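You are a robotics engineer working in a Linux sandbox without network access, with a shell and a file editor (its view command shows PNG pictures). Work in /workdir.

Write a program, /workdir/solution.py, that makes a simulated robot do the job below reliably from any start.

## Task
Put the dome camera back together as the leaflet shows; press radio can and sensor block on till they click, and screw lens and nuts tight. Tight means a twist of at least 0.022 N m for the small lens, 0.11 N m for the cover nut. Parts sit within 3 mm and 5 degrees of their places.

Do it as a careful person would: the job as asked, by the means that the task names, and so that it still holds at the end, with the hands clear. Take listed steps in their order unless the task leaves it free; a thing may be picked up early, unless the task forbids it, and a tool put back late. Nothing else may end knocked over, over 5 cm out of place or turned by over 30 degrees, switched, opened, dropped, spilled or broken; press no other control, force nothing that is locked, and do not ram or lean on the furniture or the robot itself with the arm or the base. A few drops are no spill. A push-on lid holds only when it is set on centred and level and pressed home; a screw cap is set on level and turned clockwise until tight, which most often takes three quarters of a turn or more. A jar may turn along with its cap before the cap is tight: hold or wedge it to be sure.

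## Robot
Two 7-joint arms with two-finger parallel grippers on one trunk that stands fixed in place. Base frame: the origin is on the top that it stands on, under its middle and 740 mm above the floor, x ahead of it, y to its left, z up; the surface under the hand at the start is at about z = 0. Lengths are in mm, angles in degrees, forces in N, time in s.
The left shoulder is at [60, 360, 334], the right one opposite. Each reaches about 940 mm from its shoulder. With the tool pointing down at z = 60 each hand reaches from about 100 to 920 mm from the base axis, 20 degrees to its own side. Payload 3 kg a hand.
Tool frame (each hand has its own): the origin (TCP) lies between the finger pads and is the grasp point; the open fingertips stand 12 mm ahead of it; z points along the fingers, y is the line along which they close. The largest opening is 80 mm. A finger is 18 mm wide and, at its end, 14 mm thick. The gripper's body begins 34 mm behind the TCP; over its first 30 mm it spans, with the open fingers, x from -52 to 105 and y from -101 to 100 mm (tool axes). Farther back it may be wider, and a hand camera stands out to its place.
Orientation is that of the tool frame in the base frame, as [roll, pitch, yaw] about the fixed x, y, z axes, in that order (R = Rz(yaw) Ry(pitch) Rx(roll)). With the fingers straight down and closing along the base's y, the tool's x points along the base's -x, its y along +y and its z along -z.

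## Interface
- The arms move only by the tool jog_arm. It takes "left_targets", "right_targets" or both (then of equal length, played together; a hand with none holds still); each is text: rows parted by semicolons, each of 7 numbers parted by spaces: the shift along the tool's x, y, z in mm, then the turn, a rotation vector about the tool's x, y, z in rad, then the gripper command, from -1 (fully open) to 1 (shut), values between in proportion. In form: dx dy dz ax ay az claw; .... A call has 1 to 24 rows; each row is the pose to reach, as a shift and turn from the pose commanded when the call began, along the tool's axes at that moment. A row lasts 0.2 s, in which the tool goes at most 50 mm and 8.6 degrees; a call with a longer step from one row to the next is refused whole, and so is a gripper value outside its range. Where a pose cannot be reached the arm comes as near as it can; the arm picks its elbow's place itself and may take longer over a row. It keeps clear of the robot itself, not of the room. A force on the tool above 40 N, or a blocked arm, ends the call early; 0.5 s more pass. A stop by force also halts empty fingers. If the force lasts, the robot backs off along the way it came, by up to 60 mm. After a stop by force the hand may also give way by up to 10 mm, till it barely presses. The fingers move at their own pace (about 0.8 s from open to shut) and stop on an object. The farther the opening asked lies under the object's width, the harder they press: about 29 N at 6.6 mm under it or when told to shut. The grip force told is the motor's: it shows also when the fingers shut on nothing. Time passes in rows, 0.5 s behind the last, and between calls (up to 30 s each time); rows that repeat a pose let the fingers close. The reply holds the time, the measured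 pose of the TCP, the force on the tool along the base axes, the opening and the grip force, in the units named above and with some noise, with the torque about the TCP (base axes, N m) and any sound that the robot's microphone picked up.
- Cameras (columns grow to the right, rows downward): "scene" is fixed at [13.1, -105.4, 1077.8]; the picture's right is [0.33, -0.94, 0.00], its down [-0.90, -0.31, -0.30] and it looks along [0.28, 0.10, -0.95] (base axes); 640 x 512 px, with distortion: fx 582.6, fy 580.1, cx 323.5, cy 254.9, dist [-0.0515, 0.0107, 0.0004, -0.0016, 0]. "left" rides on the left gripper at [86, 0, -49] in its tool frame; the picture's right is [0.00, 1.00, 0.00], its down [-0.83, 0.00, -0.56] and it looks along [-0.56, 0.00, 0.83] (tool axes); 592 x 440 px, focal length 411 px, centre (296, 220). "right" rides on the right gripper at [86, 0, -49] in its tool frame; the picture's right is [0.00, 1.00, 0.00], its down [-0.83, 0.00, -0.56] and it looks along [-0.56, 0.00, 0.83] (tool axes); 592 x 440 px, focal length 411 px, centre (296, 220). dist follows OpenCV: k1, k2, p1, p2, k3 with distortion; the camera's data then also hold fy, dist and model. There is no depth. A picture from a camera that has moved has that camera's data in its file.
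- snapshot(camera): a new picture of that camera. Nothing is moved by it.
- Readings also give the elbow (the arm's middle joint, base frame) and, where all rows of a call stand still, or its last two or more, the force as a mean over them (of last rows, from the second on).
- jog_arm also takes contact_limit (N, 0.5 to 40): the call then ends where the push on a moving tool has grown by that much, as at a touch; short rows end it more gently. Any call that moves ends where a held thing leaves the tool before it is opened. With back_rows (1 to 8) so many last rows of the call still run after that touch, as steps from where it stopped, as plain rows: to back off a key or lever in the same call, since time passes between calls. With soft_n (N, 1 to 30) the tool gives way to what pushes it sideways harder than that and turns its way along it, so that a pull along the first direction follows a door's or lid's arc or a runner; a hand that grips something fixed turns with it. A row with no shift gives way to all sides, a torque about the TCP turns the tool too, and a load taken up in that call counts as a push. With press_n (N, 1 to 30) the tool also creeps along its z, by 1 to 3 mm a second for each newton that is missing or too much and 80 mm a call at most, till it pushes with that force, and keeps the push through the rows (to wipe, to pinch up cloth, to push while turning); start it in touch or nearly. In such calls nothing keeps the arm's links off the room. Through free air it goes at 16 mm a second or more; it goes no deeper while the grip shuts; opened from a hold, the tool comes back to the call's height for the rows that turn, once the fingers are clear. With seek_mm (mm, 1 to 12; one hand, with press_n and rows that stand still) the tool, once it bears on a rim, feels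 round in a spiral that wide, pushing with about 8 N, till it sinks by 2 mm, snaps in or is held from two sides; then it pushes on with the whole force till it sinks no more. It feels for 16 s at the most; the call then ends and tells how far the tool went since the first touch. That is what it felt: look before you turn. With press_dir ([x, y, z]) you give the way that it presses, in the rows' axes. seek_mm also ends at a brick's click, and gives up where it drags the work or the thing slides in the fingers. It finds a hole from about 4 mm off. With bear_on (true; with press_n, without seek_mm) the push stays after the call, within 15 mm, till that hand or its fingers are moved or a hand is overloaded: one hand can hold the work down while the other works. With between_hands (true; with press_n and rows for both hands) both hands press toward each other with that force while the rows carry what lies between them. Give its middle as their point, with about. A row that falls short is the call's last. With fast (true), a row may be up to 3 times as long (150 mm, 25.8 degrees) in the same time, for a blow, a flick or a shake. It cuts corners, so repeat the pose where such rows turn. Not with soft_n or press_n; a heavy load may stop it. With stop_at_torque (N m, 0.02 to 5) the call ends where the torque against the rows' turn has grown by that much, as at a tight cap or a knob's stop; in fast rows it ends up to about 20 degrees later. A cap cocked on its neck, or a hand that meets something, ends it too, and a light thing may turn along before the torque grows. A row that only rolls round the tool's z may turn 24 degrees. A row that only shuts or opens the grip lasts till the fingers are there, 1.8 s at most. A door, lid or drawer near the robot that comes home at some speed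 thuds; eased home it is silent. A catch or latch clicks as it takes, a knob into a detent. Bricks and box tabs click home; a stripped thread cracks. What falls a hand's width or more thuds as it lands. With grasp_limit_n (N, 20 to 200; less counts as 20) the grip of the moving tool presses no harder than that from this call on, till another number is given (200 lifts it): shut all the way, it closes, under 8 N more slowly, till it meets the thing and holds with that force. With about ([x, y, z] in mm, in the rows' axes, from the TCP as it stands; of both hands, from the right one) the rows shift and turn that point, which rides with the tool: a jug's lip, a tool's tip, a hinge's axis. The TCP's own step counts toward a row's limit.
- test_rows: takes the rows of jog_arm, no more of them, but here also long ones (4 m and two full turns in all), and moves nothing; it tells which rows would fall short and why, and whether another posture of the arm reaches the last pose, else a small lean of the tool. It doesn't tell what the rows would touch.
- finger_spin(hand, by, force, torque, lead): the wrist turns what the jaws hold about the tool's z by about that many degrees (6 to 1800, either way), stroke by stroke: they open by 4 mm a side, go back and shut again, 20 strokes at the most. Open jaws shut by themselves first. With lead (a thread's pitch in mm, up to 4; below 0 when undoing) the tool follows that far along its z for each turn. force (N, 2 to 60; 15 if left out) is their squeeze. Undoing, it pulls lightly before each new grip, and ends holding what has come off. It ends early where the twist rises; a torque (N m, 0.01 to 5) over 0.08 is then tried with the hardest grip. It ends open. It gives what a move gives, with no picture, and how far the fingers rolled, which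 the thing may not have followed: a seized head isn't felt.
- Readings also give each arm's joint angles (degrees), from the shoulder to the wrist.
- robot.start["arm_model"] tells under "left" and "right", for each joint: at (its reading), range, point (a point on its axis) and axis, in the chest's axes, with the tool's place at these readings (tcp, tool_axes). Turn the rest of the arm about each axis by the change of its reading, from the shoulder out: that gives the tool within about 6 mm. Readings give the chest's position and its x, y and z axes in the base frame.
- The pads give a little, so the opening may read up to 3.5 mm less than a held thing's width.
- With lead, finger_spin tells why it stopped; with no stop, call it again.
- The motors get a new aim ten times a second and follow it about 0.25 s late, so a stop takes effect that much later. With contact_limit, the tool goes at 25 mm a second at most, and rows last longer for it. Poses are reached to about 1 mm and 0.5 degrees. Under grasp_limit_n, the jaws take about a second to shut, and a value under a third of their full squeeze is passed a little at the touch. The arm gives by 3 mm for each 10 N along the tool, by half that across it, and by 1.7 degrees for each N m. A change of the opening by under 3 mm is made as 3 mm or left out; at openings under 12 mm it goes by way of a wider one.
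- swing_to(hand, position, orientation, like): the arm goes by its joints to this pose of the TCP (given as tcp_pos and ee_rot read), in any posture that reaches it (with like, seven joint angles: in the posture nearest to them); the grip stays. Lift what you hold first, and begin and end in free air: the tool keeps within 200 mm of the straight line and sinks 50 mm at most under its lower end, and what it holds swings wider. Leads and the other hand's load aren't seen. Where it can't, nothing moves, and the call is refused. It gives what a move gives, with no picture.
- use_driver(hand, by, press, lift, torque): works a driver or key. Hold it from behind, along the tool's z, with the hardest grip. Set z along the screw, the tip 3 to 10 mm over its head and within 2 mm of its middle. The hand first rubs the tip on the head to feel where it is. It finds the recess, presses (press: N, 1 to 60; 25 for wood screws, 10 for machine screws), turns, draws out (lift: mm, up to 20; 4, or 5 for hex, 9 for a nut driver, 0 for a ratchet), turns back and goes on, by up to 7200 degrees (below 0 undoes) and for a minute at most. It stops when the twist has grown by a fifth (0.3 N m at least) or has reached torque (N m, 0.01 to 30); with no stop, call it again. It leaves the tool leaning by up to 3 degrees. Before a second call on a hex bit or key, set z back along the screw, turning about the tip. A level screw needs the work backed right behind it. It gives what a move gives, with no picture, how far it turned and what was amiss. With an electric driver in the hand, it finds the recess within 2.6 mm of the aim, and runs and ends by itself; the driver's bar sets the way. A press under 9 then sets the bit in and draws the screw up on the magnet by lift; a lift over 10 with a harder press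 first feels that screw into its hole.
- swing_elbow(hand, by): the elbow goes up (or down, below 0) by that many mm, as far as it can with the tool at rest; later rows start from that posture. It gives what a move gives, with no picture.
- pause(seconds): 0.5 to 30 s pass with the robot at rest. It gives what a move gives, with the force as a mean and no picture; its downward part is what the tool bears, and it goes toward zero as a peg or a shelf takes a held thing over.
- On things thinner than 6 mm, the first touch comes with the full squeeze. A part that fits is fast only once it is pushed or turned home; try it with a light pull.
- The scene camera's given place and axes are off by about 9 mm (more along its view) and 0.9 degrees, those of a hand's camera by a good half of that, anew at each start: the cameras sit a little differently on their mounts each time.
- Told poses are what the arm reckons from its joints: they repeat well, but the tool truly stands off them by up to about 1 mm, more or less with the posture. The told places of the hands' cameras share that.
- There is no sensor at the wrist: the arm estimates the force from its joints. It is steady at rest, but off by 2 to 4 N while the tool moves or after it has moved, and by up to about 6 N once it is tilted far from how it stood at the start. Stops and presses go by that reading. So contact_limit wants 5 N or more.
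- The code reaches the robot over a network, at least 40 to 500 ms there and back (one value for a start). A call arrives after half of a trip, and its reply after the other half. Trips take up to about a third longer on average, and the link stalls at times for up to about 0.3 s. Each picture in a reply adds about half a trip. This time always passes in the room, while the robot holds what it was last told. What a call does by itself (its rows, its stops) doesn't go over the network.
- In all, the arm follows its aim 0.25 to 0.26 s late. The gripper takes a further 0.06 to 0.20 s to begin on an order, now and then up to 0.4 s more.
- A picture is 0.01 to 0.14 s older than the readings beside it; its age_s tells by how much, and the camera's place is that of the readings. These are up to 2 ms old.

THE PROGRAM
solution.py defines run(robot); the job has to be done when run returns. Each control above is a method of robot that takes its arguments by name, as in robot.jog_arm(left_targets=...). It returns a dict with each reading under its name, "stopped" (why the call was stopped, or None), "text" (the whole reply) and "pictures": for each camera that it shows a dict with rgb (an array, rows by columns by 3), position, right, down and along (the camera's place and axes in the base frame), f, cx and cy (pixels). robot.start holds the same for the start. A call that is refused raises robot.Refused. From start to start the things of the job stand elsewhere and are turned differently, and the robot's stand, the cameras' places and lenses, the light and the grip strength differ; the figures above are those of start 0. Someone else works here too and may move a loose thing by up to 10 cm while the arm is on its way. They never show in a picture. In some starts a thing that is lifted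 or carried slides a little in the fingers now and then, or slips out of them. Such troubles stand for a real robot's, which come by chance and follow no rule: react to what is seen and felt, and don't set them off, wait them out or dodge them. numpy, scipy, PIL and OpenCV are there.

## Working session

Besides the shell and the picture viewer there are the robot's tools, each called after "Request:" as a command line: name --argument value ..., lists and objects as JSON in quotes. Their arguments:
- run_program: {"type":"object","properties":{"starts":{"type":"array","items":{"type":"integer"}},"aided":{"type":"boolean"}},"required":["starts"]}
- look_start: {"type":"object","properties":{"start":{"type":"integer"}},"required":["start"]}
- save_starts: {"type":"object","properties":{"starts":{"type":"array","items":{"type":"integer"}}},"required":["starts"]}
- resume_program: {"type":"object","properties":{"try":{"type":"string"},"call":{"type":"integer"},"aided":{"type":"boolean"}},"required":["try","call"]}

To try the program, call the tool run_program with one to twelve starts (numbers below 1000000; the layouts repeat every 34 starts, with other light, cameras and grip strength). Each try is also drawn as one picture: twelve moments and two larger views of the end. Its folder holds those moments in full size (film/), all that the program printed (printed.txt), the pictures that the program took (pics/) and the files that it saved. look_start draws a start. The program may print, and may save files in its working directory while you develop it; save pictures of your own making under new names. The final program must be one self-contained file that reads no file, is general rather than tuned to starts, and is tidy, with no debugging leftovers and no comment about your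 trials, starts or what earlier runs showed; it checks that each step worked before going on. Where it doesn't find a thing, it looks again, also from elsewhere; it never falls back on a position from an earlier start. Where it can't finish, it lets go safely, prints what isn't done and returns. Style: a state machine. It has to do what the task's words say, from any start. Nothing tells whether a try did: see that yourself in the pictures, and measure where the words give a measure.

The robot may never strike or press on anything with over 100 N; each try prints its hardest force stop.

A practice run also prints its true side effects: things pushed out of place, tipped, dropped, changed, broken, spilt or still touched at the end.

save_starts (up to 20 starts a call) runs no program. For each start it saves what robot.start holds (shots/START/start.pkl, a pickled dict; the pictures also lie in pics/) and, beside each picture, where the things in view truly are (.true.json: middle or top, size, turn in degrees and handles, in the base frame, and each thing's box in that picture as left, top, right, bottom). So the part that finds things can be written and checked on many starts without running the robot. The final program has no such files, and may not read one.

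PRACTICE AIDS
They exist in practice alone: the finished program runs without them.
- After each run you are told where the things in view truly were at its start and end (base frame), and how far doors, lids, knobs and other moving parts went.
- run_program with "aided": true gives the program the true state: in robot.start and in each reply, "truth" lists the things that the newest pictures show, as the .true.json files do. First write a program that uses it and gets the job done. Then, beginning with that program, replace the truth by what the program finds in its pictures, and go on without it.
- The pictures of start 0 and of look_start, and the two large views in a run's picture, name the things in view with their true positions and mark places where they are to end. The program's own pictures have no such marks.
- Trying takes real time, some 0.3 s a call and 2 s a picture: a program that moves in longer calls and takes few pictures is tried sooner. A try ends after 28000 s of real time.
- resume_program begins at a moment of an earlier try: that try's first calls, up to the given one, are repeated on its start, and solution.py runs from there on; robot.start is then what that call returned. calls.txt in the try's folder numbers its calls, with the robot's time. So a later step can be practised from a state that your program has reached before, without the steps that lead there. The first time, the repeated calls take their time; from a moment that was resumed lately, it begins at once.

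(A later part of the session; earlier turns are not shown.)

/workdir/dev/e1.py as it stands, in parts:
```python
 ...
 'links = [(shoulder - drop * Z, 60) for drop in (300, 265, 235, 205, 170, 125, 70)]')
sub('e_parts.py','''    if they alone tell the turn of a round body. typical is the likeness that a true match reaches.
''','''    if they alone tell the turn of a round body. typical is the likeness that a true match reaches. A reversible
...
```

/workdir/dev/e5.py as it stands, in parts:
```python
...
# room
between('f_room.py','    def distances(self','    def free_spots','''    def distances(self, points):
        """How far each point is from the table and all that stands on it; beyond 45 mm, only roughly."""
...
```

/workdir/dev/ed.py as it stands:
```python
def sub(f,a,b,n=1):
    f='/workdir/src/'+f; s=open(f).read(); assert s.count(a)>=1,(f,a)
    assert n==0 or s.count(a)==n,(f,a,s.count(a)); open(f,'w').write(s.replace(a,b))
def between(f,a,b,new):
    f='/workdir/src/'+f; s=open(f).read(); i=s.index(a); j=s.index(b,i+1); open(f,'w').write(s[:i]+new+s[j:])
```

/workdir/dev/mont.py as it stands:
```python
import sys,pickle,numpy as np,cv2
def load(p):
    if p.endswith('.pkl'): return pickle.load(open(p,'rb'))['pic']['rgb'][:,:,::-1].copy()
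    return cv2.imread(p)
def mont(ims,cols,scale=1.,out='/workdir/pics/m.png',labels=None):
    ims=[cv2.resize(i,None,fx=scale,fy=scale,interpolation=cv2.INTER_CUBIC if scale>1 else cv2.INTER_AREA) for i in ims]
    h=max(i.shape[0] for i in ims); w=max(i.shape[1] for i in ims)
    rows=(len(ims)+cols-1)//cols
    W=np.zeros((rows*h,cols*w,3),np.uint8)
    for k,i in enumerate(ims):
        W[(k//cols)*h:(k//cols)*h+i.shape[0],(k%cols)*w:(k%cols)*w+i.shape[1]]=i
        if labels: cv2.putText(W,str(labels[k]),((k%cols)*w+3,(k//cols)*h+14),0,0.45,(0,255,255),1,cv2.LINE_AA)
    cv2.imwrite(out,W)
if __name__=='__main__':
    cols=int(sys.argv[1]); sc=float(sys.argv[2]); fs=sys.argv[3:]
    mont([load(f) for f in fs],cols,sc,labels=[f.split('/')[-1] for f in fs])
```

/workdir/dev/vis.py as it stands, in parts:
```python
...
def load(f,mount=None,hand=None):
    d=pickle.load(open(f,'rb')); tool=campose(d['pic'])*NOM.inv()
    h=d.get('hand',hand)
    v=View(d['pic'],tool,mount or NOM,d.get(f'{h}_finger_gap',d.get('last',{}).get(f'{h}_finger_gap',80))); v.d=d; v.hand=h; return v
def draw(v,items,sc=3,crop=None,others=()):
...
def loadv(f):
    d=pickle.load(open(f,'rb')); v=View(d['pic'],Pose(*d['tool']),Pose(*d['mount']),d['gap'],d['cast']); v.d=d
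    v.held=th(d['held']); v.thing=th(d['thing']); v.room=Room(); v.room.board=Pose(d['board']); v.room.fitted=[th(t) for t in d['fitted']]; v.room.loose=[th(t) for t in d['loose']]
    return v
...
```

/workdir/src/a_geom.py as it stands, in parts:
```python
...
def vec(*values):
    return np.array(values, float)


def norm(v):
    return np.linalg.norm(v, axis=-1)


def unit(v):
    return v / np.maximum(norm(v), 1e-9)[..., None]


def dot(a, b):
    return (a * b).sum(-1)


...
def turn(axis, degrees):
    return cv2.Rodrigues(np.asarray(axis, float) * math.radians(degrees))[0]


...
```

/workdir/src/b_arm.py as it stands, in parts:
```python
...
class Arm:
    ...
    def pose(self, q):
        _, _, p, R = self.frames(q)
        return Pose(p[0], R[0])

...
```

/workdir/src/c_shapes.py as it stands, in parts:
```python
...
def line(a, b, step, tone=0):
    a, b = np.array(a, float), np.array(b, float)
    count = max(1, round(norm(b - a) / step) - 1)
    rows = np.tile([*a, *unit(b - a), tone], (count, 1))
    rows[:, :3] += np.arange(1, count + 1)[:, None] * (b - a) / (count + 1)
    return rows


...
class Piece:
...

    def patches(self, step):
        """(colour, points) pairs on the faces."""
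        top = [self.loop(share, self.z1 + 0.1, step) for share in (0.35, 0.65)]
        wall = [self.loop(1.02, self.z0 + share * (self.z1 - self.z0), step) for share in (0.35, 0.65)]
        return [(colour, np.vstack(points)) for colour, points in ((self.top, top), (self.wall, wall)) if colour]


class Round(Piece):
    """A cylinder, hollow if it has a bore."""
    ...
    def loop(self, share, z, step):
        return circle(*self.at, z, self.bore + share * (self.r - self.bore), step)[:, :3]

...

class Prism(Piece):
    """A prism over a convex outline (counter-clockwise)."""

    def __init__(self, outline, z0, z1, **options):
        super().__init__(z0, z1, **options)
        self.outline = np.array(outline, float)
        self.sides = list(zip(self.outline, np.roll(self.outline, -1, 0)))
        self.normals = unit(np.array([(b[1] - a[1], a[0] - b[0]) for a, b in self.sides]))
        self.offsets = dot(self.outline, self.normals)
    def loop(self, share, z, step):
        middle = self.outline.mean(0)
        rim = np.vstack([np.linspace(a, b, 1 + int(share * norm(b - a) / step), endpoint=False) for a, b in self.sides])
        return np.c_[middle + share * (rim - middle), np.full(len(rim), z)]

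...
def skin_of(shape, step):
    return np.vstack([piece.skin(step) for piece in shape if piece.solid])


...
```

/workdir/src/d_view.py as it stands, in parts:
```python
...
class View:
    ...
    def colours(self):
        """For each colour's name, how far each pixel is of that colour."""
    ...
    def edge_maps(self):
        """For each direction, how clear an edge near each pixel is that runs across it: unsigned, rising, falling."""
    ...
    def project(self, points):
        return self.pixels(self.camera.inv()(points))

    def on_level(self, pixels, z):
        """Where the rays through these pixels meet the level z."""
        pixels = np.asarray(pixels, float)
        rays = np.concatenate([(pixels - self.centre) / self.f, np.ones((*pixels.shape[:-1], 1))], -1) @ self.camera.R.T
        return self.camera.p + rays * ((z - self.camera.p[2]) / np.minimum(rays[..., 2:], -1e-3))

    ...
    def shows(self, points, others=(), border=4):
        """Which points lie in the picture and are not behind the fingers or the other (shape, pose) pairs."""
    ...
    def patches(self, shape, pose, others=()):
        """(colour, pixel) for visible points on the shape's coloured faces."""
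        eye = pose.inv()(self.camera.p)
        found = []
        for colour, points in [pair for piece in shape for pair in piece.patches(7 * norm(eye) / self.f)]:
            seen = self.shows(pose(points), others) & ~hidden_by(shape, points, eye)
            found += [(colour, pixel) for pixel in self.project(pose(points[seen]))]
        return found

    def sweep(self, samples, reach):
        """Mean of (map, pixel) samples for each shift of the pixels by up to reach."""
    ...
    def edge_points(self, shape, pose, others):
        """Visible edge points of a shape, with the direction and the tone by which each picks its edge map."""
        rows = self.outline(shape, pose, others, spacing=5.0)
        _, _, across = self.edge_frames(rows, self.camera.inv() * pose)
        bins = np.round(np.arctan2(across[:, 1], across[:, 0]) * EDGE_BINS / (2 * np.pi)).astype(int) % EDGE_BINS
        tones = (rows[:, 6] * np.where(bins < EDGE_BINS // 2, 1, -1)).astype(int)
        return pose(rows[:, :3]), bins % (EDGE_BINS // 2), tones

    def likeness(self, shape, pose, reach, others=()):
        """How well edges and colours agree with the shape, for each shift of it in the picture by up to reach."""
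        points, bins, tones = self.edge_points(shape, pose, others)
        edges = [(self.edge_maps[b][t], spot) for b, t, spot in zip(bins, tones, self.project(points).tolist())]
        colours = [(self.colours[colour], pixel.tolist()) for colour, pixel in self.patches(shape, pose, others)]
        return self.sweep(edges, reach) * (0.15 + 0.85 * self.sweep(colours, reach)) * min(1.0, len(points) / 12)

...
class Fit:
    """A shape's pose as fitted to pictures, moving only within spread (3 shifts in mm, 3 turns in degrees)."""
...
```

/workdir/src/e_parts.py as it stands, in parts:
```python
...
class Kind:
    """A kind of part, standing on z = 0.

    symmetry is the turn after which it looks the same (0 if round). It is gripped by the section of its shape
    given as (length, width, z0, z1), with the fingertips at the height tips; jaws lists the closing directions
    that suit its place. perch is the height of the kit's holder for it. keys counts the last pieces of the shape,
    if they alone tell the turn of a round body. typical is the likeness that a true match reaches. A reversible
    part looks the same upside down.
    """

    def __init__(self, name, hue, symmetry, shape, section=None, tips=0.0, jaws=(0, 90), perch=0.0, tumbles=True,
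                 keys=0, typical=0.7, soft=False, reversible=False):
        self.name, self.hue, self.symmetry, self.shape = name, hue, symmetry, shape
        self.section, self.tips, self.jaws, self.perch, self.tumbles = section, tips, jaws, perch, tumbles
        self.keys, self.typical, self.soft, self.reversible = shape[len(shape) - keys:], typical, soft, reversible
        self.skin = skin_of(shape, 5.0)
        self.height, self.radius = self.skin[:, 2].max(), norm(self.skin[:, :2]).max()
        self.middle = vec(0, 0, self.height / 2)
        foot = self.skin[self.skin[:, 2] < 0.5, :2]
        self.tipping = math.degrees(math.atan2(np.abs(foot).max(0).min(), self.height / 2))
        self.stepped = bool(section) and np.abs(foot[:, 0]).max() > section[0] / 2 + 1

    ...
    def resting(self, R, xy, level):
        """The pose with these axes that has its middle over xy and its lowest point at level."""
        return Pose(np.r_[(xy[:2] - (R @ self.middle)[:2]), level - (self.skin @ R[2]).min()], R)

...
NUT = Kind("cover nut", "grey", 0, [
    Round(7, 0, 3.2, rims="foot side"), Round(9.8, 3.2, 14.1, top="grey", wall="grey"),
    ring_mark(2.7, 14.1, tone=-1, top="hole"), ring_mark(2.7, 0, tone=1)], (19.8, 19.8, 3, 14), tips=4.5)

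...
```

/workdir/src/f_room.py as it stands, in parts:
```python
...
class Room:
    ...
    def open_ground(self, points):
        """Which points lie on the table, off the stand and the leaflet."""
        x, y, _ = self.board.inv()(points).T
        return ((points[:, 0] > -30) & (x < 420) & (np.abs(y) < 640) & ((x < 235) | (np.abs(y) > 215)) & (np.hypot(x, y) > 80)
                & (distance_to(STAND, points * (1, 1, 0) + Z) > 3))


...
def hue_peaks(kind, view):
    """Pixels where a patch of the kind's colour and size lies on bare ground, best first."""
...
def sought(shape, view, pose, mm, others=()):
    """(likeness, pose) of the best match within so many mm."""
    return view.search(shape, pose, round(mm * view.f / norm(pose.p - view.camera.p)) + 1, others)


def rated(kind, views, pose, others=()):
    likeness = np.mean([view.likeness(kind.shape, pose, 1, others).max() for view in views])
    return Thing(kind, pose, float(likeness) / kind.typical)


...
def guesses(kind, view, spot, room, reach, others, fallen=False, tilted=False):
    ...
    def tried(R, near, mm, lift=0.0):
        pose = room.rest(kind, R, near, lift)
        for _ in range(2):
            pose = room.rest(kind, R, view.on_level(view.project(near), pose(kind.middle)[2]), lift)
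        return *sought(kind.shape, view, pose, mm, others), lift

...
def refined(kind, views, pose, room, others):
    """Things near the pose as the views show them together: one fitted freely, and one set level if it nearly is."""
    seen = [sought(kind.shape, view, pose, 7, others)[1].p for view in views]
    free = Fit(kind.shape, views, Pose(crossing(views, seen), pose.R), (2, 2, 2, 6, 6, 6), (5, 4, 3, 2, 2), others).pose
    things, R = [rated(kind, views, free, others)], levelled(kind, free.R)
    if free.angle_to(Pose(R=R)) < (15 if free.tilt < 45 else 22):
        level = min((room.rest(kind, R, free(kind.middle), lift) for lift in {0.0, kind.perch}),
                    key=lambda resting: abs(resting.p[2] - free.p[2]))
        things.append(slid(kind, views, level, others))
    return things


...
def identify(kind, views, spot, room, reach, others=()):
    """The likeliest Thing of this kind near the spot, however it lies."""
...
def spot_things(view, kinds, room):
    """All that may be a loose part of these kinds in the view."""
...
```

View /workdir/pics/m.png

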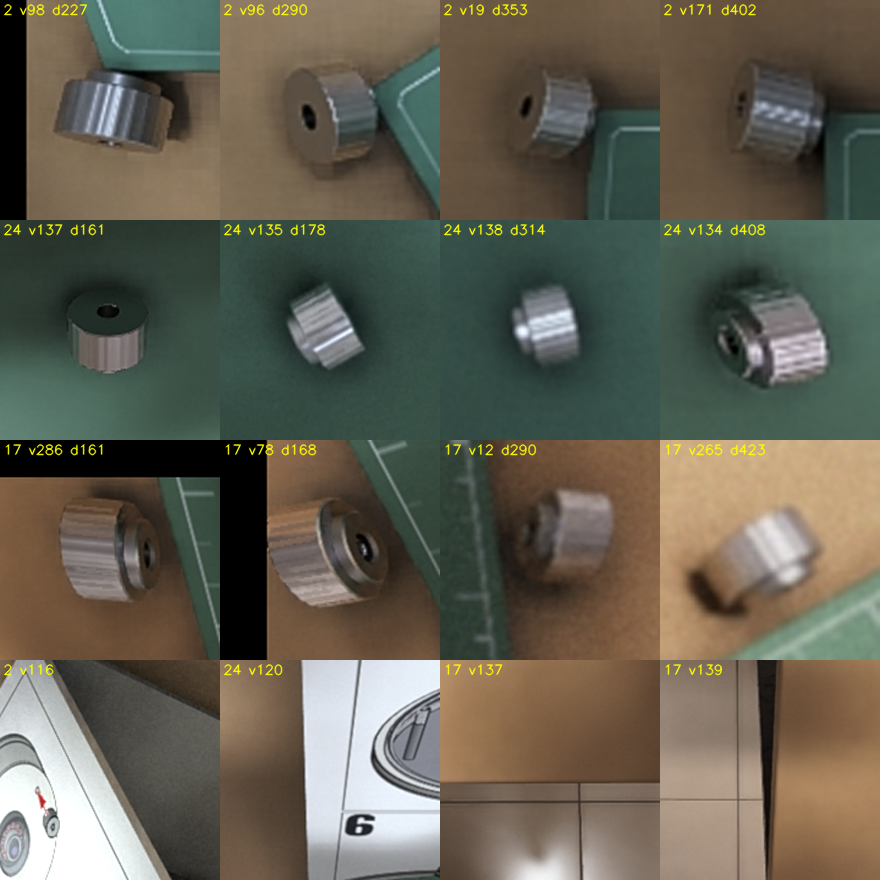

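```bash
cd /workdir/dev; cat > t45.py <<'E'
from vis import *
import os
CASES=[('025_start2',(191,-463,10),0),('025_start24',(388,1,18),114),('025_start17',(127,-170,10),0),('024_start23',(176,-269,10),0),('020_start23',(176,-269,10),0),('024_start2',(191,-463,10),0)]
def items(per=7):
    if not os.path.exists('/tmp/nuts.pkl'):
        out=[]
        for run,at,first in CASES:
            c=[]
            for f in sorted(glob.glob(f'../runs/{run}/v*.pkl')):
                n=int(f[-7:-4])
                if n<first or (run=='025_start17' and n>262): continue
                v=loadv(f); p=vec(*at)[None]
                if v.d['state']!='calibrate' and not v.held and v.shows(p,[t.body for t in v.room.fitted+[l for l in v.room.loose if norm(l.middle-p[0])>30]],25)[0]: c.append((round(norm(p[0]-v.camera.p)),f,at))
            c=sorted(c); out+=c[::max(1,-(-len(c)//per))]
        pickle.dump(out,open('/tmp/nuts.pkl','wb'))
    return pickle.load(open('/tmp/nuts.pkl','rb'))
if __name__=='__main__':
  for d,f,at in items():
    v=loadv(f); at=vec(*at); others=[t.body for t in v.room.fitted]
    pk=hue_peaks(NUT,v); spots=v.on_level(pk,at[2]); ok=v.room.open_ground(spots); dd=norm(spots[ok]-at)
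    rank=int(dd.argmin()) if len(dd) and dd.min()<12 else -1
    th=spot_things(v,[NUT],v.room); true=[t for t in th if norm(t.middle-at)<14]; gh=[t for t in th if norm(t.middle-at)>=14 and all(norm((t.middle-l.middle)[:2])>l.kind.radius+8 or l.score<0.9 for l in v.room.loose)]
    t=identify(NUT,[v],at,v.room,8,others)
    print(f[8:],d,'rank',rank,'spot',[(round(t.score,2),round(t.pose.tilt)) for t in true],'ghost',sorted([round(t.score,2) for t in gh])[::-1][:2],'| id %.2f t%.0f'%(t.score,t.pose.tilt),t.pose.R[:,2].round(1),(t.middle-at).round())
E
python3 t45.py
```

```text
025_start2/v098.pkl 227 rank 0 spot [(0.31, 90)] ghost [0.15, 0.14] | id 0.57 t116 [-0.1  0.9 -0.4] [11.  6.  9.]
025_start2/v096.pkl 290 rank 1 spot [(0.34, 90)] ghost [0.25, 0.22] | id 0.44 t42 [-0.1 -0.7  0.7] [1. 1. 3.]
025_start2/v019.pkl 353 rank 1 spot [(0.35, 90)] ghost [0.59, 0.52] | id 0.57 t108 [-0.   1.  -0.3] [4. 6. 9.]
025_start2/v158.pkl 402 rank 1 spot [(0.32, 90)] ghost [0.46, 0.31] | id 0.39 t105 [ 0.2  0.9 -0.3] [8. 6. 9.]
025_start2/v171.pkl 402 rank 1 spot [(0.32, 90)] ghost [0.47, 0.32] | id 0.41 t101 [ 0.3  0.9 -0.2] [6. 7. 9.]
025_start24/v137.pkl 161 rank 0 spot [(0.41, 90)] ghost [0.36, 0.36] | id 0.44 t90 [-0.9  0.5  0. ] [ 0. -1. -0.]
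025_start24/v136.pkl 181 rank 0 spot [(0.44, 90)] ghost [0.59, 0.47] | id 0.61 t77 [-0.9  0.4  0.2] [-2. -4.  0.]
025_start24/v157.pkl 312 rank 0 spot [(0.43, 90)] ghost [0.54, 0.54] | id 0.45 t90 [-0.4 -0.9  0. ] [ 1. -2. -0.]
025_start24/v153.pkl 334 rank 0 spot [(0.38, 90)] ghost [0.76, 0.7] | id 0.51 t106 [ 0.5  0.8 -0.3] [-4. -1.  1.]
025_start24/v123.pkl 362 rank 0 spot [(0.43, 90)] ghost [0.78, 0.62] | id 0.51 t90 [-0.6 -0.8  0. ] [ 1.  4. -0.]
025_start17/v078.pkl 168 rank 1 spot [(0.55, 90)] ghost [0.22, 0.18] | id 0.58 t90 [ 1.  -0.1  0. ] [-2. -0. -0.]
025_start17/v077.pkl 205 rank 1 spot [(0.38, 90)] ghost [0.37, 0.3] | id 0.55 t83 [-1.   0.1  0.1] [-1.  2. -1.]
025_start17/v040.pkl 260 rank 0 spot [(0.56, 90)] ghost [] | id 0.68 t90 [-1.   0.1 -0. ] [-1. -0. -0.]
025_start17/v100.pkl 277 rank 1 spot [(0.61, 90)] ghost [0.5, 0.46] | id 0.65 t90 [-1.   0.1 -0. ] [ 0. -0. -0.]
025_start17/v018.pkl 336 rank 2 spot [(0.41, 90)] ghost [0.49, 0.35] | id 0.49 t90 [-0. -1.  0.] [ 4.  2. -0.]
025_start17/v026.pkl 352 rank 1 spot [(0.33, 90)] ghost [0.6, 0.39] | id 0.42 t90 [-1.   0.1 -0. ] [ 1.  2. -0.]
025_start17/v261.pkl 378 rank 1 spot [(0.45, 90)] ghost [0.47, 0.3] | id 0.47 t22 [ 0.2 -0.3  0.9] [ 0. -4. -1.]
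024_start23/v019.pkl 325 rank 1 spot [(0.39, 90)] ghost [] | id 0.45 t95 [ 1.   0.  -0.1] [ 8. -9. -0.]
024_start23/v018.pkl 348 rank 1 spot [(0.42, 90)] ghost [0.93, 0.61] | id 0.54 t110 [-0.1  0.9 -0.3] [ 4. -4.  0.]
020_start23/v084.pkl 217 rank 0 spot [(0.39, 90)] ghost [0.48] | id 0.59 t83 [-1.   0.   0.1] [-1. -2. -0.]
020_start23/v085.pkl 219 rank 2 spot [(0.42, 90)] ghost [0.23] | id 0.75 t82 [-1.   0.1  0.1] [-1. -9. -0.]
020_start23/v019.pkl 326 rank 1 spot [(0.39, 90)] ghost [1.32] | id 0.62 t95 [ 1.   0.  -0.1] [ 8. -5. -1.]
020_start23/v018.pkl 348 rank 1 spot [(0.44, 90)] ghost [0.94, 0.6] | id 0.57 t111 [ 0.   0.9 -0.4] [ 5. -4.  2.]
024_start2/v019.pkl 353 rank 1 spot [(0.35, 90)] ghost [0.72, 0.57] | id 0.38 t90 [ 1.  -0.1  0. ] [-1.  6.  8.]
```

```bash
cd /workdir/dev; cat > t46.py <<'E'
from t45 import *
AX={'start2':vec(-1,0.08,0),'start24':vec(-0.87,0.5,0),'start17':vec(-1,0.09,0),'start23':vec(-1,0.03,0)}
def true(f,at):
    a=AX[f.split('/')[-2].split('_')[1]]; R=turn(Z,math.degrees(math.atan2(a[1],a[0])))@turn(Y,90)
    return NUT.resting(R,vec(*at),at[2]-10+0)
if __name__=='__main__':
  ims=[];L=[]
  for d,f,at in items():
    v=loadv(f); P=true(f,at); others=[t.body for t in v.room.fitted]
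    P=sought(NUT.shape,v,P,3,others)[1]; P=Fit(NUT.shape,[v],P,(1,1,.05,0,0,4),(3,2),others).pose
    pts,bins,tones=v.edge_points(NUT.shape,P,others)
    e=v.sweep([(v.edge_maps[b][t],s) for b,t,s in zip(bins,tones,v.project(pts).tolist())],1).max()
    c=v.sweep([(v.colours[c],p.tolist()) for c,p in v.patches(NUT.shape,P,others)],1).max()
    print(f[8:],d,'edge %.2f col %.2f'%(e,c))
    if len(ims)<20: ims.append(cv2.resize(draw(v,[(NUT.shape,P)],4,int(4*34*411/d)//2*2),(200,200))); L.append(f[12:-4])
  mont(ims,5,labels=L)
E
python3 t46.py
```

```text
025_start2/v098.pkl 227 edge 0.29 col 0.62
025_start2/v096.pkl 290 edge 0.27 col 0.46
025_start2/v019.pkl 353 edge 0.33 col 0.57
025_start2/v158.pkl 402 edge 0.27 col 0.57
025_start2/v171.pkl 402 edge 0.29 col 0.49
025_start24/v137.pkl 161 edge 0.53 col 0.51
025_start24/v136.pkl 181 edge 0.50 col 0.64
025_start24/v157.pkl 312 edge 0.40 col 0.71
025_start24/v153.pkl 334 edge 0.36 col 0.68
025_start24/v123.pkl 362 edge 0.36 col 0.69
025_start17/v078.pkl 168 edge 0.42 col 0.67
025_start17/v077.pkl 205 edge 0.43 col 0.67
025_start17/v040.pkl 260 edge 0.65 col 0.57
025_start17/v100.pkl 277 edge 0.60 col 0.71
025_start17/v018.pkl 336 edge 0.35 col 0.78
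025_start17/v026.pkl 352 edge 0.38 col 0.64
025_start17/v261.pkl 378 edge 0.43 col 0.66
024_start23/v019.pkl 325 edge 0.41 col 0.58
024_start23/v018.pkl 348 edge 0.41 col 0.80
020_start23/v084.pkl 217 edge 0.45 col 0.61
020_start23/v085.pkl 219 edge 0.45 col 0.57
020_start23/v019.pkl 326 edge 0.49 col 0.61
020_start23/v018.pkl 348 edge 0.38 col 0.81
024_start2/v019.pkl 353 edge 0.28 col 0.57
```

View /workdir/pics/m.png

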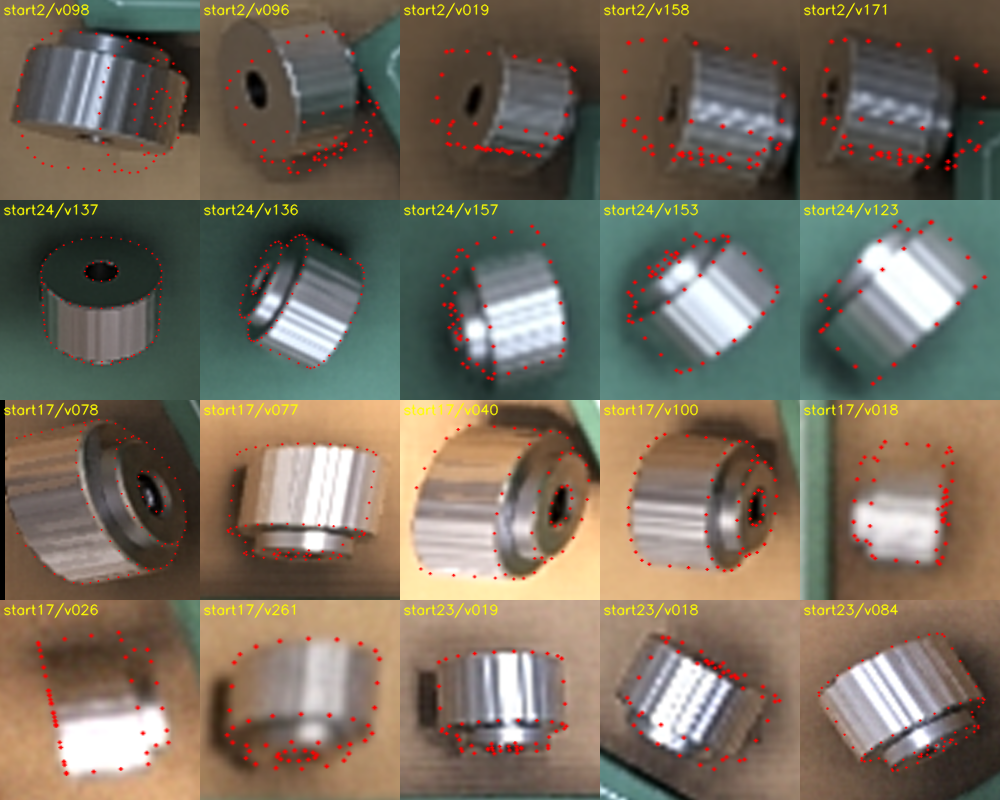

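```bash
cd /workdir/dev; cp -r ../src ../src_old5; cat > e6.py <<'E'
from ed import *
sub('c_shapes.py','''    def patches(self, step):
        """(colour, points) pairs on the faces."""''','''    def patches(self, step, eye, up):
        """(colour, points) pairs on the faces."""''')
sub('c_shapes.py','''class Prism(Piece):''','''class Knurl(Round):
    """A grooved wall of bright steel. It is grey only where it mirrors the room, not where it mirrors the ground."""

    def edges(self, eye, step):
        return [line((x, y, self.z0), (x, y, self.z1), step) for x, y, _ in self.loop(1.0, 0, 1.5 * step)]

    def patches(self, step, eye, up):
        top, wall = (points for _, points in super().patches(step / 2, eye, up))
        points, normals = np.vstack([top, wall]), np.vstack([np.tile(Z, (len(top), 1)), unit(wall * (1, 1, 0))])
        rays = unit(points - eye)
        return [("grey", points[(rays - 2 * dot(rays, normals)[:, None] * normals) @ up > 0.15])]


class Prism(Piece):''')
sub('d_view.py','piece.patches(7 * norm(eye) / self.f)','piece.patches(7 * norm(eye) / self.f, eye, pose.R[2])')
sub('e_parts.py','Round(9.8, 3.2, 14.1, top="grey", wall="grey"),','Round(9.8, 3.2, 14.1),')
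sub('e_parts.py','(19.8, 19.8, 3, 14), tips=4.5)','(19.8, 19.8, 3, 14), tips=4.5,\n    finish=[Knurl(9.8, 3.2, 14.1, top="grey", wall="grey", clear=True)])')
sub('e_parts.py','soft=False, reversible=False):','soft=False, reversible=False, finish=()):')
sub('e_parts.py','        self.skin = skin_of(shape, 5.0)\n','        self.looks, self.skin = [*shape, *finish], skin_of(shape, 5.0)\n')
sub('e_parts.py','''    part looks the same upside down.
''','''    part looks the same upside down. finish holds pieces that help to recognise it but not to measure its place.
''')
sub('f_room.py','view.likeness(kind.shape, pose, 1, others).max() for view in views','view.likeness(kind.looks, pose, 1, others).max() for view in views')
sub('f_room.py','return *sought(kind.shape, view, pose, mm, others), lift','return *sought(kind.looks, view, pose, mm, others), lift')
sub('f_room.py','seen = [sought(kind.shape, view, pose, 7','seen = [sought(kind.looks, view, pose, 7')
E
python3 e6.py; sed -i "s/'start2':vec(-1,0.08,0)/'start2':vec(0.03,-1,0)/; s/P=sought(NUT.shape/P=sought(NUT.looks/; s/v.edge_points(NUT.shape/v.edge_points(NUT.looks/; s/v.patches(NUT.shape/v.patches(NUT.looks/" t46.py; python3 t46.py > /tmp/a.txt & python3 t45.py > /tmp/b.txt; wait; paste <(cut -d' ' -f3- /tmp/a.txt) /tmp/b.txt
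```

```text
edge 0.26 col 0.90	025_start2/v098.pkl 227 rank 0 spot [] ghost [0.52, 0.17] | id 0.79 t47 [-0.1 -0.7  0.7] [3. 2. 3.]
edge 0.18 col 0.75	025_start2/v096.pkl 290 rank 1 spot [(0.41, 90)] ghost [0.29, 0.18] | id 0.54 t95 [-0.   1.  -0.1] [7. 3. 8.]
edge 0.25 col 0.92	025_start2/v019.pkl 353 rank 1 spot [(0.48, 90)] ghost [0.5, 0.42] | id 0.65 t36 [-0.1 -0.6  0.8] [0. 1. 3.]
edge 0.28 col 0.85	025_start2/v158.pkl 402 rank 1 spot [(0.47, 90)] ghost [0.43, 0.4] | id 0.65 t47 [-0.1 -0.7  0.7] [1. 3. 4.]
edge 0.26 col 1.00	025_start2/v171.pkl 402 rank 1 spot [(0.46, 90)] ghost [0.46, 0.41] | id 0.55 t99 [ 0.3  1.  -0.2] [9. 7. 9.]
edge 0.44 col 1.00	025_start24/v137.pkl 161 rank 0 spot [(0.62, 90)] ghost [0.48, 0.37] | id 0.70 t90 [-0.9  0.5  0. ] [ 0. -1. -0.]
edge 0.55 col 1.00	025_start24/v136.pkl 181 rank 0 spot [(0.74, 90)] ghost [0.58, 0.46] | id 0.78 t90 [-0.9  0.5  0. ] [ 1. -3. -0.]
edge 0.45 col 1.00	025_start24/v157.pkl 312 rank 0 spot [(0.6, 90)] ghost [0.49, 0.48] | id 0.67 t90 [-0.9  0.5 -0. ] [ 0. -1. -0.]
edge 0.42 col 1.00	025_start24/v153.pkl 334 rank 0 spot [(0.58, 90)] ghost [0.8, 0.56] | id 0.64 t90 [-0.8  0.6  0. ] [ 2.  1. -0.]
edge 0.47 col 1.00	025_start24/v123.pkl 362 rank 0 spot [(0.64, 90)] ghost [0.57, 0.5] | id 0.80 t90 [-0.9  0.5  0. ] [ 2.  2. -0.]
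edge 0.38 col 0.93	025_start17/v078.pkl 168 rank 1 spot [(0.61, 90)] ghost [0.3, 0.18] | id 0.66 t90 [ 1.  -0.1  0. ] [-3. -0. -1.]
edge 0.51 col 1.00	025_start17/v077.pkl 205 rank 1 spot [(0.68, 90)] ghost [0.38, 0.28] | id 0.73 t90 [-1.   0.1 -0. ] [ 0. -1. -0.]
edge 0.58 col 1.00	025_start17/v040.pkl 260 rank 0 spot [(0.78, 90)] ghost [] | id 0.91 t90 [-1.   0.1 -0. ] [-1. -1. -0.]
edge 0.56 col 1.00	025_start17/v100.pkl 277 rank 1 spot [(0.75, 90)] ghost [0.48, 0.4] | id 0.87 t90 [-1.   0.1  0. ] [-0. -0. -0.]
edge 0.38 col 1.00	025_start17/v018.pkl 336 rank 2 spot [(0.5, 90)] ghost [0.51, 0.47] | id 0.69 t101 [-1.  -0.  -0.2] [ 6. -1.  1.]
edge 0.44 col 1.00	025_start17/v026.pkl 352 rank 1 spot [(0.56, 90)] ghost [0.51, 0.42] | id 0.71 t90 [-1.   0.1  0. ] [ 1.  1. -0.]
edge 0.44 col 1.00	025_start17/v261.pkl 378 rank 1 spot [(0.57, 90)] ghost [0.43, 0.41] | id 0.61 t90 [ 0.  1. -0.] [-0. -6. -0.]
edge 0.46 col 1.00	024_start23/v019.pkl 325 rank 1 spot [(0.62, 90)] ghost [] | id 0.65 t90 [-1. -0.  0.] [-0. -2. -0.]
edge 0.43 col 1.00	024_start23/v018.pkl 348 rank 1 spot [(0.63, 90)] ghost [0.97, 0.87] | id 0.67 t90 [-1.  -0.1  0. ] [-0.  3. -0.]
edge 0.52 col 1.00	020_start23/v084.pkl 217 rank 0 spot [(0.71, 90)] ghost [0.39] | id 0.75 t90 [-1.  0. -0.] [ 0. -2. -0.]
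edge 0.44 col 1.00	020_start23/v085.pkl 219 rank 2 spot [(0.59, 90)] ghost [0.25] | id 0.69 t90 [-1.  0.  0.] [ 0. -2. -0.]
edge 0.53 col 1.00	020_start23/v019.pkl 326 rank 1 spot [(0.71, 90)] ghost [1.25] | id 0.75 t90 [-1. -0. -0.] [ 0. -2. -0.]
edge 0.44 col 1.00	020_start23/v018.pkl 348 rank 1 spot [(0.6, 90)] ghost [0.98, 0.74] | id 0.71 t100 [-1.  -0.  -0.2] [ 7. -0.  1.]
edge 0.21 col 0.97	024_start2/v019.pkl 353 rank 1 spot [(0.43, 90)] ghost [0.64, 0.46] | id 0.63 t40 [ 0.  -0.6  0.8] [-0.  1.  3.]
```

```bash
cd /workdir; wc -l src/*.py; cat src/f_room.py
```

```text
    92 src/a_geom.py
   116 src/b_arm.py
   178 src/c_shapes.py
   225 src/d_view.py
   176 src/e_parts.py
   275 src/f_room.py
   167 src/g_drive.py
   323 src/h_plan.py
   600 src/i_job.py
  2152 total


# ---------------------------------------------------------------- the room

# Fixed to the robot's stand: the camera post with its bracket, and the feet of the arms.
STAND = [Round(52, 0, 46), box(190, 62, 40, 104, at=(-15, 0)),
         *[box(188, 186, 0, 20, at=(-6, y)) for y in (-360, 360)],
         *[box(150, 150, 0, 70, at=(-20, y)) for y in (-360, 360)],
         *[Round(r, 0, z, at=(60, y)) for r, z in ((76, 40), (68, 100), (60, 300)) for y in (-360, 360)]]
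# The robot keeps its hands out of these.
KEEP_OUT = [Round(103.5, 0, 400, at=(60, y)) for y in (-360, 360)]
# Fixed to the kit board, about the dome base: the board itself and its holders.
MAT = [box(330, 810, -MAT_TOP, 0, at=(55, 0))]
HOLDERS = [box(24, 26, 0, 5, at=(-60, 135)), Round(8, 0, 11, at=(-50, -137)), Round(8, 0, 4, at=(10, -137)),
           *[Round(3, 0, 5, at=(-60, y)) for y in (200, 245, 290)], *[Round(5, 0, 9, at=(30 + x, 255 + y)) for x, y in STUDS]]


class Room:
    """What the arms have to keep clear of: furniture, the parts fitted so far and the loose ones."""

    def __init__(self):
        self.board = None
        self.fitted, self.loose, self.taken_spots = [], [], []

    def move_assembly(self, before, after):
        """Slides and turns the whole assembly as one of its parts has gone from before to after."""
        change = flat(*after.p[:2], 0, after.yaw) * flat(*before.p[:2], 0, before.yaw).inv()
        for thing in self.fitted:
            thing.pose = change * thing.pose

    def rest(self, kind, R, xy, lift=0.0):
        """The pose with these axes that has its middle over xy and lies on the mat or the table, or lift above."""
        pose = kind.resting(R, xy, 0.0)
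        skin = pose(kind.skin)
        over_mat = MAT[0].distance_across(self.board.inv()(skin)[:, :2]) < -0.5
        return pose.shifted((max(0.0, (MAT_TOP * over_mat - skin[:, 2]).max()) + lift) * Z)

    def ceiling(self):
        """The height that clears all parts."""
        return max([68.0] + [thing.pose.p[2] + thing.kind.height for thing in self.fitted]) if self.board else 290.0

    def furniture_distances(self, points):
        """Distances to the robot's camera post, and to the leaflet and the walls."""
        z = points[..., 2]
        post = np.hypot(points[..., 0] + 0.2 * np.maximum(z - 100, 0), points[..., 1]) - 24
        others = np.full(z.shape, 1000.0)
        if self.board:
            x, y, _ = np.moveaxis(self.board.inv()(points), -1, 0)
            leaflet = np.maximum.reduce([(229 - x) * 0.878 + z * 0.479, np.abs(y) - 213, z - 268])
            others = np.minimum.reduce([leaflet, y + 640, 435 - x])
        return np.array([np.minimum(post, distance_to(STAND[:2], points)), others])

    def ground_distance(self, points):
        return np.minimum(points[..., 2], distance_to(MAT + HOLDERS, self.board.inv()(points)))

    def distances(self, points):
        """How far each point is from the table and all that stands on it; beyond 45 mm, only roughly."""
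        cloud = points.reshape(-1, 3)
        bodies = [(STAND[2:], Pose())] + [thing.body for thing in self.fitted + self.loose
                                          if norm(cloud - thing.middle).min() < thing.kind.radius + thing.kind.height / 2 + 45]
        return np.min([*self.furniture_distances(points), self.ground_distance(points),
                       *(distance_to(shape, pose.inv()(points)) for shape, pose in bodies)], 0)

    def clearance(self, balls):
        return (self.distances(balls[:, :3]) - balls[:, 3]).min()

    def imagined(self, gone, fitted=()):
        """The room as it would be without some loose parts, and with more fitted ones."""
        room = copy(self)
        room.fitted, room.loose = [*self.fitted, *fitted], [thing for thing in self.loose if thing not in gone]
        return room

    def free_spots(self, radius):
        """Spots on the mat with room for a part and the fingers, those in easy reach of both hands first."""
        spots = self.board(grid(np.arange(-100, 220, 12), np.arange(-400, 400, 12), [1]))
        local = self.board.inv()(spots)
        room = np.minimum(distance_to(HOLDERS, local), 15 - MAT[0].distance_across(local[:, :2]))
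        for thing in self.fitted + self.loose:
            room = np.minimum(room, norm(spots[:, :2] - thing.middle[:2]) - thing.kind.radius)
        for spot in self.taken_spots:
            room = np.minimum(room, norm(spots[:, :2] - spot[:2]) - 20)
        cost = norm(spots[:, :2] - (self.board.p[0] + 140, 0)) + 6 * np.maximum(0, radius + 40 - room)
        chosen = []
        for index in np.argsort(cost):
            if room[index] > radius + 20 and all(norm(spots[index] - spot) > 35 for spot in chosen):
                chosen.append(spots[index])
            if len(chosen) == 6:
                break
        return chosen

    def open_ground(self, points):
        """Which points lie on the table, off the stand and the leaflet."""
        x, y, _ = self.board.inv()(points).T
        return ((points[:, 0] > -30) & (x < 420) & (np.abs(y) < 640) & ((x < 235) | (np.abs(y) > 215)) & (np.hypot(x, y) > 80)
                & (distance_to(STAND, points * (1, 1, 0) + Z) > 3))


# ---------------------------------------------------------------- recognising parts

LEVEL_ENOUGH = 4.0
CONVINCING = 0.55


def colour_cast(views):
    """The camera's tint, judged by the green mat."""
    chroma = np.vstack([view.chroma[::4, ::4].reshape(-1, 2) for view in views])
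    greenish = chroma[(chroma[:, 0] < -0.15) & (chroma[:, 1] < 0.1)]
    return np.median(greenish, 0) - HUES["mat"][0] if len(greenish) else np.zeros(2)


def hue_peaks(kind, view):
    """Pixels where a patch of the kind's colour and size lies on bare ground, best first."""
    centre = view.on_level(view.centre, MAT_TOP + kind.height / 2)
    size = max(3, round(0.8 * kind.radius * view.f / norm(centre - view.camera.p))) | 1
    own = view.colours[kind.hue] if kind.hue != "grey" else np.maximum.reduce(
        [view.colours[name] for name in ("grey", "dark", "violet")])
    own = own[::2, ::2]
    inner, outer = (cv2.blur(own, (side, side), borderType=cv2.BORDER_CONSTANT) for side in (size, 2 * size + 1))
    response = cv2.GaussianBlur(np.sqrt(np.maximum(inner, 0)) * (1 - (4 * outer - inner) / 3), (0, 0), size / 6)
    rows, columns = np.nonzero((response >= cv2.dilate(response, np.ones((size, size)))) & (response > 0.3))
    order = np.argsort(-response[rows, columns])
    return 2.0 * np.c_[columns, rows][order]


def sought(shape, view, pose, mm, others=()):
    """(likeness, pose) of the best match within so many mm."""
    return view.search(shape, pose, round(mm * view.f / norm(pose.p - view.camera.p)) + 1, others)


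def rated(kind, views, pose, others=()):
    likeness = np.mean([view.likeness(kind.looks, pose, 1, others).max() for view in views])
    return Thing(kind, pose, float(likeness) / kind.typical)


def spun_to_keys(kind, view, pose, others=()):
    """The pose turned about its axis till the marks on a round body match."""
    step = 75 / kind.radius
    poses = [pose * flat(0, 0, 0, yaw) for yaw in np.arange(0, kind.symmetry, step)]
    return max(poses, key=lambda turned: view.likeness(kind.keys, turned, 1, [(kind.shape, turned), *others]).max())


def sighting(kind, view, pose, others):
    """The Fit of a large part of the assembly, which may have been pushed and turned a little."""
    ends = STUD_ENDS if kind is COVER else []
    shape, keys = kind.shape + ends, kind.keys + ends
    step = 3 * norm(pose.p - view.camera.p) / view.f
    span = np.arange(-9, 9 + step, step)
    shifts = grid(span, span, [0])

    def turned(start, most):
        angle = math.degrees(step / kind.radius)
        return [start * flat(0, 0, 0, yaw * angle) for yaw in range(-int(most / angle), int(most / angle) + 1)]

    def fitted(start):
        return Fit(shape, [view], start, (1, 1, 0, 0, 0, 1 if kind.symmetry else 0), (6, 4, 3, 2), others)

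    starts = turned(pose, 8 if kind.symmetry and not keys else 0)
    evidence = np.array([view.evidence(shape, start, shifts, others) for start in starts]) - norm(shifts)
    best, shift = np.unravel_index(evidence.argmax(), evidence.shape)
    fit = fitted(starts[best].shifted(shifts[shift]))
    if keys:
        fit = fitted(max(turned(fit.pose, 16), key=lambda start: view.evidence(
            keys, start, np.zeros((1, 3)), [(shape, start), *others])[0] - 0.2 * start.angle_to(pose)))
    return max(fitted(pose), fit, key=lambda option: option.support)


def guesses(kind, view, spot, room, reach, others, fallen=False, tilted=False):
    """Poses on the view's ray to the spot that match best: upright, or else also fallen over, or also tilted."""
    def tried(R, near, mm, lift=0.0):
        pose = room.rest(kind, R, near, lift)
        for _ in range(2):
            pose = room.rest(kind, R, view.on_level(view.project(near), pose(kind.middle)[2]), lift)
        return *sought(kind.looks, view, pose, mm, others), lift

    def best(options, count=1):
        return sorted(options, key=lambda option: -option[0])[:count]

    found = best((tried(R, spot, reach, lift) for R in kind.attitudes("upright") for lift in {0.0, kind.perch}),
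                 4 if kind.symmetry == 360 else 1 + bool(kind.perch))
    if fallen:
        found += best((tried(R, spot, reach) for R in kind.attitudes("lying")), 4)
        found += best(tried(R, spot, reach) for R in kind.attitudes("inverted"))
    axes = [turn(Z, yaw) @ X for yaw in range(0, 360, 45)] + [Z, -Z]
    for option in [option for option in found if option[1].tilt < 135 and tilted]:
        for angle in (24, 14, 10, 6):
            _, pose, lift = option
            option, = best([option] + [tried(turn(axis, angle) @ pose.R, pose(kind.middle), 4, lift) for axis in axes])
        found.append(option)
    return [pose for _, pose, _ in found]


def crossing(views, points):
    """The point nearest to the rays from each view through its point."""
    weights = [np.eye(3) - 0.999 * np.outer(ray, ray) for ray in (unit(p - v.camera.p) for v, p in zip(views, points))]
    return np.linalg.solve(sum(weights), sum(w @ p for w, p in zip(weights, points)))


def slid(kind, views, pose, others):
    """The Thing fitted to the views by sliding and turning it on its level."""
    return rated(kind, views, Fit(kind.shape, views, pose, (2, 2, 0.05, 0, 0, 6), (5, 3, 2), others).pose, others)


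def levelled(kind, R):
    """The nearest axes in which the part rests on a face or, if it is round, on its side."""
    up = R[2]
    rest = up * (1, 1, 0) if not kind.symmetry and abs(up[2]) < 0.7 else up * (np.abs(up) == np.abs(up).max())
    return R @ Rotation.align_vectors([up], [unit(rest)])[0].as_matrix()


def refined(kind, views, pose, room, others):
    """Things near the pose as the views show them together: one fitted freely, and one set level if it nearly is."""
    seen = [sought(kind.looks, view, pose, 7, others)[1].p for view in views]
    free = Fit(kind.shape, views, Pose(crossing(views, seen), pose.R), (2, 2, 2, 6, 6, 6), (5, 4, 3, 2, 2), others).pose
    things, R = [rated(kind, views, free, others)], levelled(kind, free.R)
    if free.angle_to(Pose(R=R)) < (15 if free.tilt < 45 else 22):
        level = min((room.rest(kind, R, free(kind.middle), lift) for lift in {0.0, kind.perch}),
                    key=lambda resting: abs(resting.p[2] - free.p[2]))
        things.append(slid(kind, views, level, others))
    return things


def credit(thing, room):
    """A Thing's score, lessened the less likely its attitude is where it lies."""
    tilt, over_edge = thing.pose.tilt, abs(MAT[0].distance_across(room.board.inv()(thing.middle)[:2])) < thing.kind.radius + 3
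    if abs(wrap(tilt, 90)) < 0.01:
        return thing.score * (1.0, 0.95, 0.75)[round(tilt / 90)]
    return thing.score * (0.65 if tilt > 120 else 0.92 if over_edge and tilt > LEVEL_ENOUGH else 0.81)


def identify(kind, views, spot, room, reach, others=()):
    """The likeliest Thing of this kind near the spot, however it lies."""
    things = [thing for pose in guesses(kind, views[0], spot, room, reach, others, fallen=True, tilted=True)
              for thing in refined(kind, views, pose, room, others)]
    thing = max(things, key=lambda thing: credit(thing, room))
    if kind.keys:
        thing, = sorted(refined(kind, views, spun_to_keys(kind, views[0], thing.pose, others), room, others),
                        key=lambda thing: credit(thing, room))[-1:]
    return thing


def found_over(place, step, view, others):
    """The Thing that the view shows at the step's place, or else stuck on its way down to there."""
    def merit(thing):
        return thing.score - 0.15 * norm((thing.pose.p - place.p)[:2]) - 0.005 * (thing.pose.p - place.p)[2]

    seated = slid(step.kind, [view], place, others)
    lifts = [] if merit(seated) > 0.5 and norm(seated.pose.p - place.p) < 1.3 else np.arange(2, step.entry + 2, 2.0)
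    return max([seated] + [slid(step.kind, [view], place.shifted(lift * Z), others) for lift in lifts], key=merit)


def spot_things(view, kinds, room):
    """All that may be a loose part of these kinds in the view."""
    found, others = [], [thing.body for thing in room.fitted]
    for kind in kinds:
        spots = view.on_level(hue_peaks(kind, view), MAT_TOP + kind.height / 2)
        spots = spots[room.open_ground(spots) & view.shows(spots, others, border=8)]
        for spot in spots[:8 if kind.hue == "grey" else 4]:
            poses = guesses(kind, view, spot, room, 2 + kind.radius / 2, others, fallen=kind.tumbles and kind.radius < 21)
            thing = max((slid(kind, [view], pose, others) for pose in poses), key=lambda thing: credit(thing, room))
            found.append(Thing(kind, thing.pose, credit(thing, room)))
    return found


def sifted(things, wanted):
    """The surest things that do not overlap, large and coloured ones first; beyond those wanted, only very sure ones."""
    def rank(thing):
        return thing.score + 0.3 * (thing.kind.hue != "grey") + min(thing.score, CONVINCING) * min(thing.kind.radius / 25, 1)

    kept = []
    for thing in sorted(things, key=rank, reverse=True):
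        apart = all(norm((thing.middle - other.middle)[:2]) > 0.7 * (thing.kind.radius + other.kind.radius) for other in kept)
        surplus = sum(other.kind is thing.kind for other in kept) >= wanted.count(thing.kind)
        if apart and thing.kind in wanted and thing.score > (0.75 if surplus else 0.45 if thing.kind.hue == "grey" else 0.3):
            kept.append(thing)
    return kept
```

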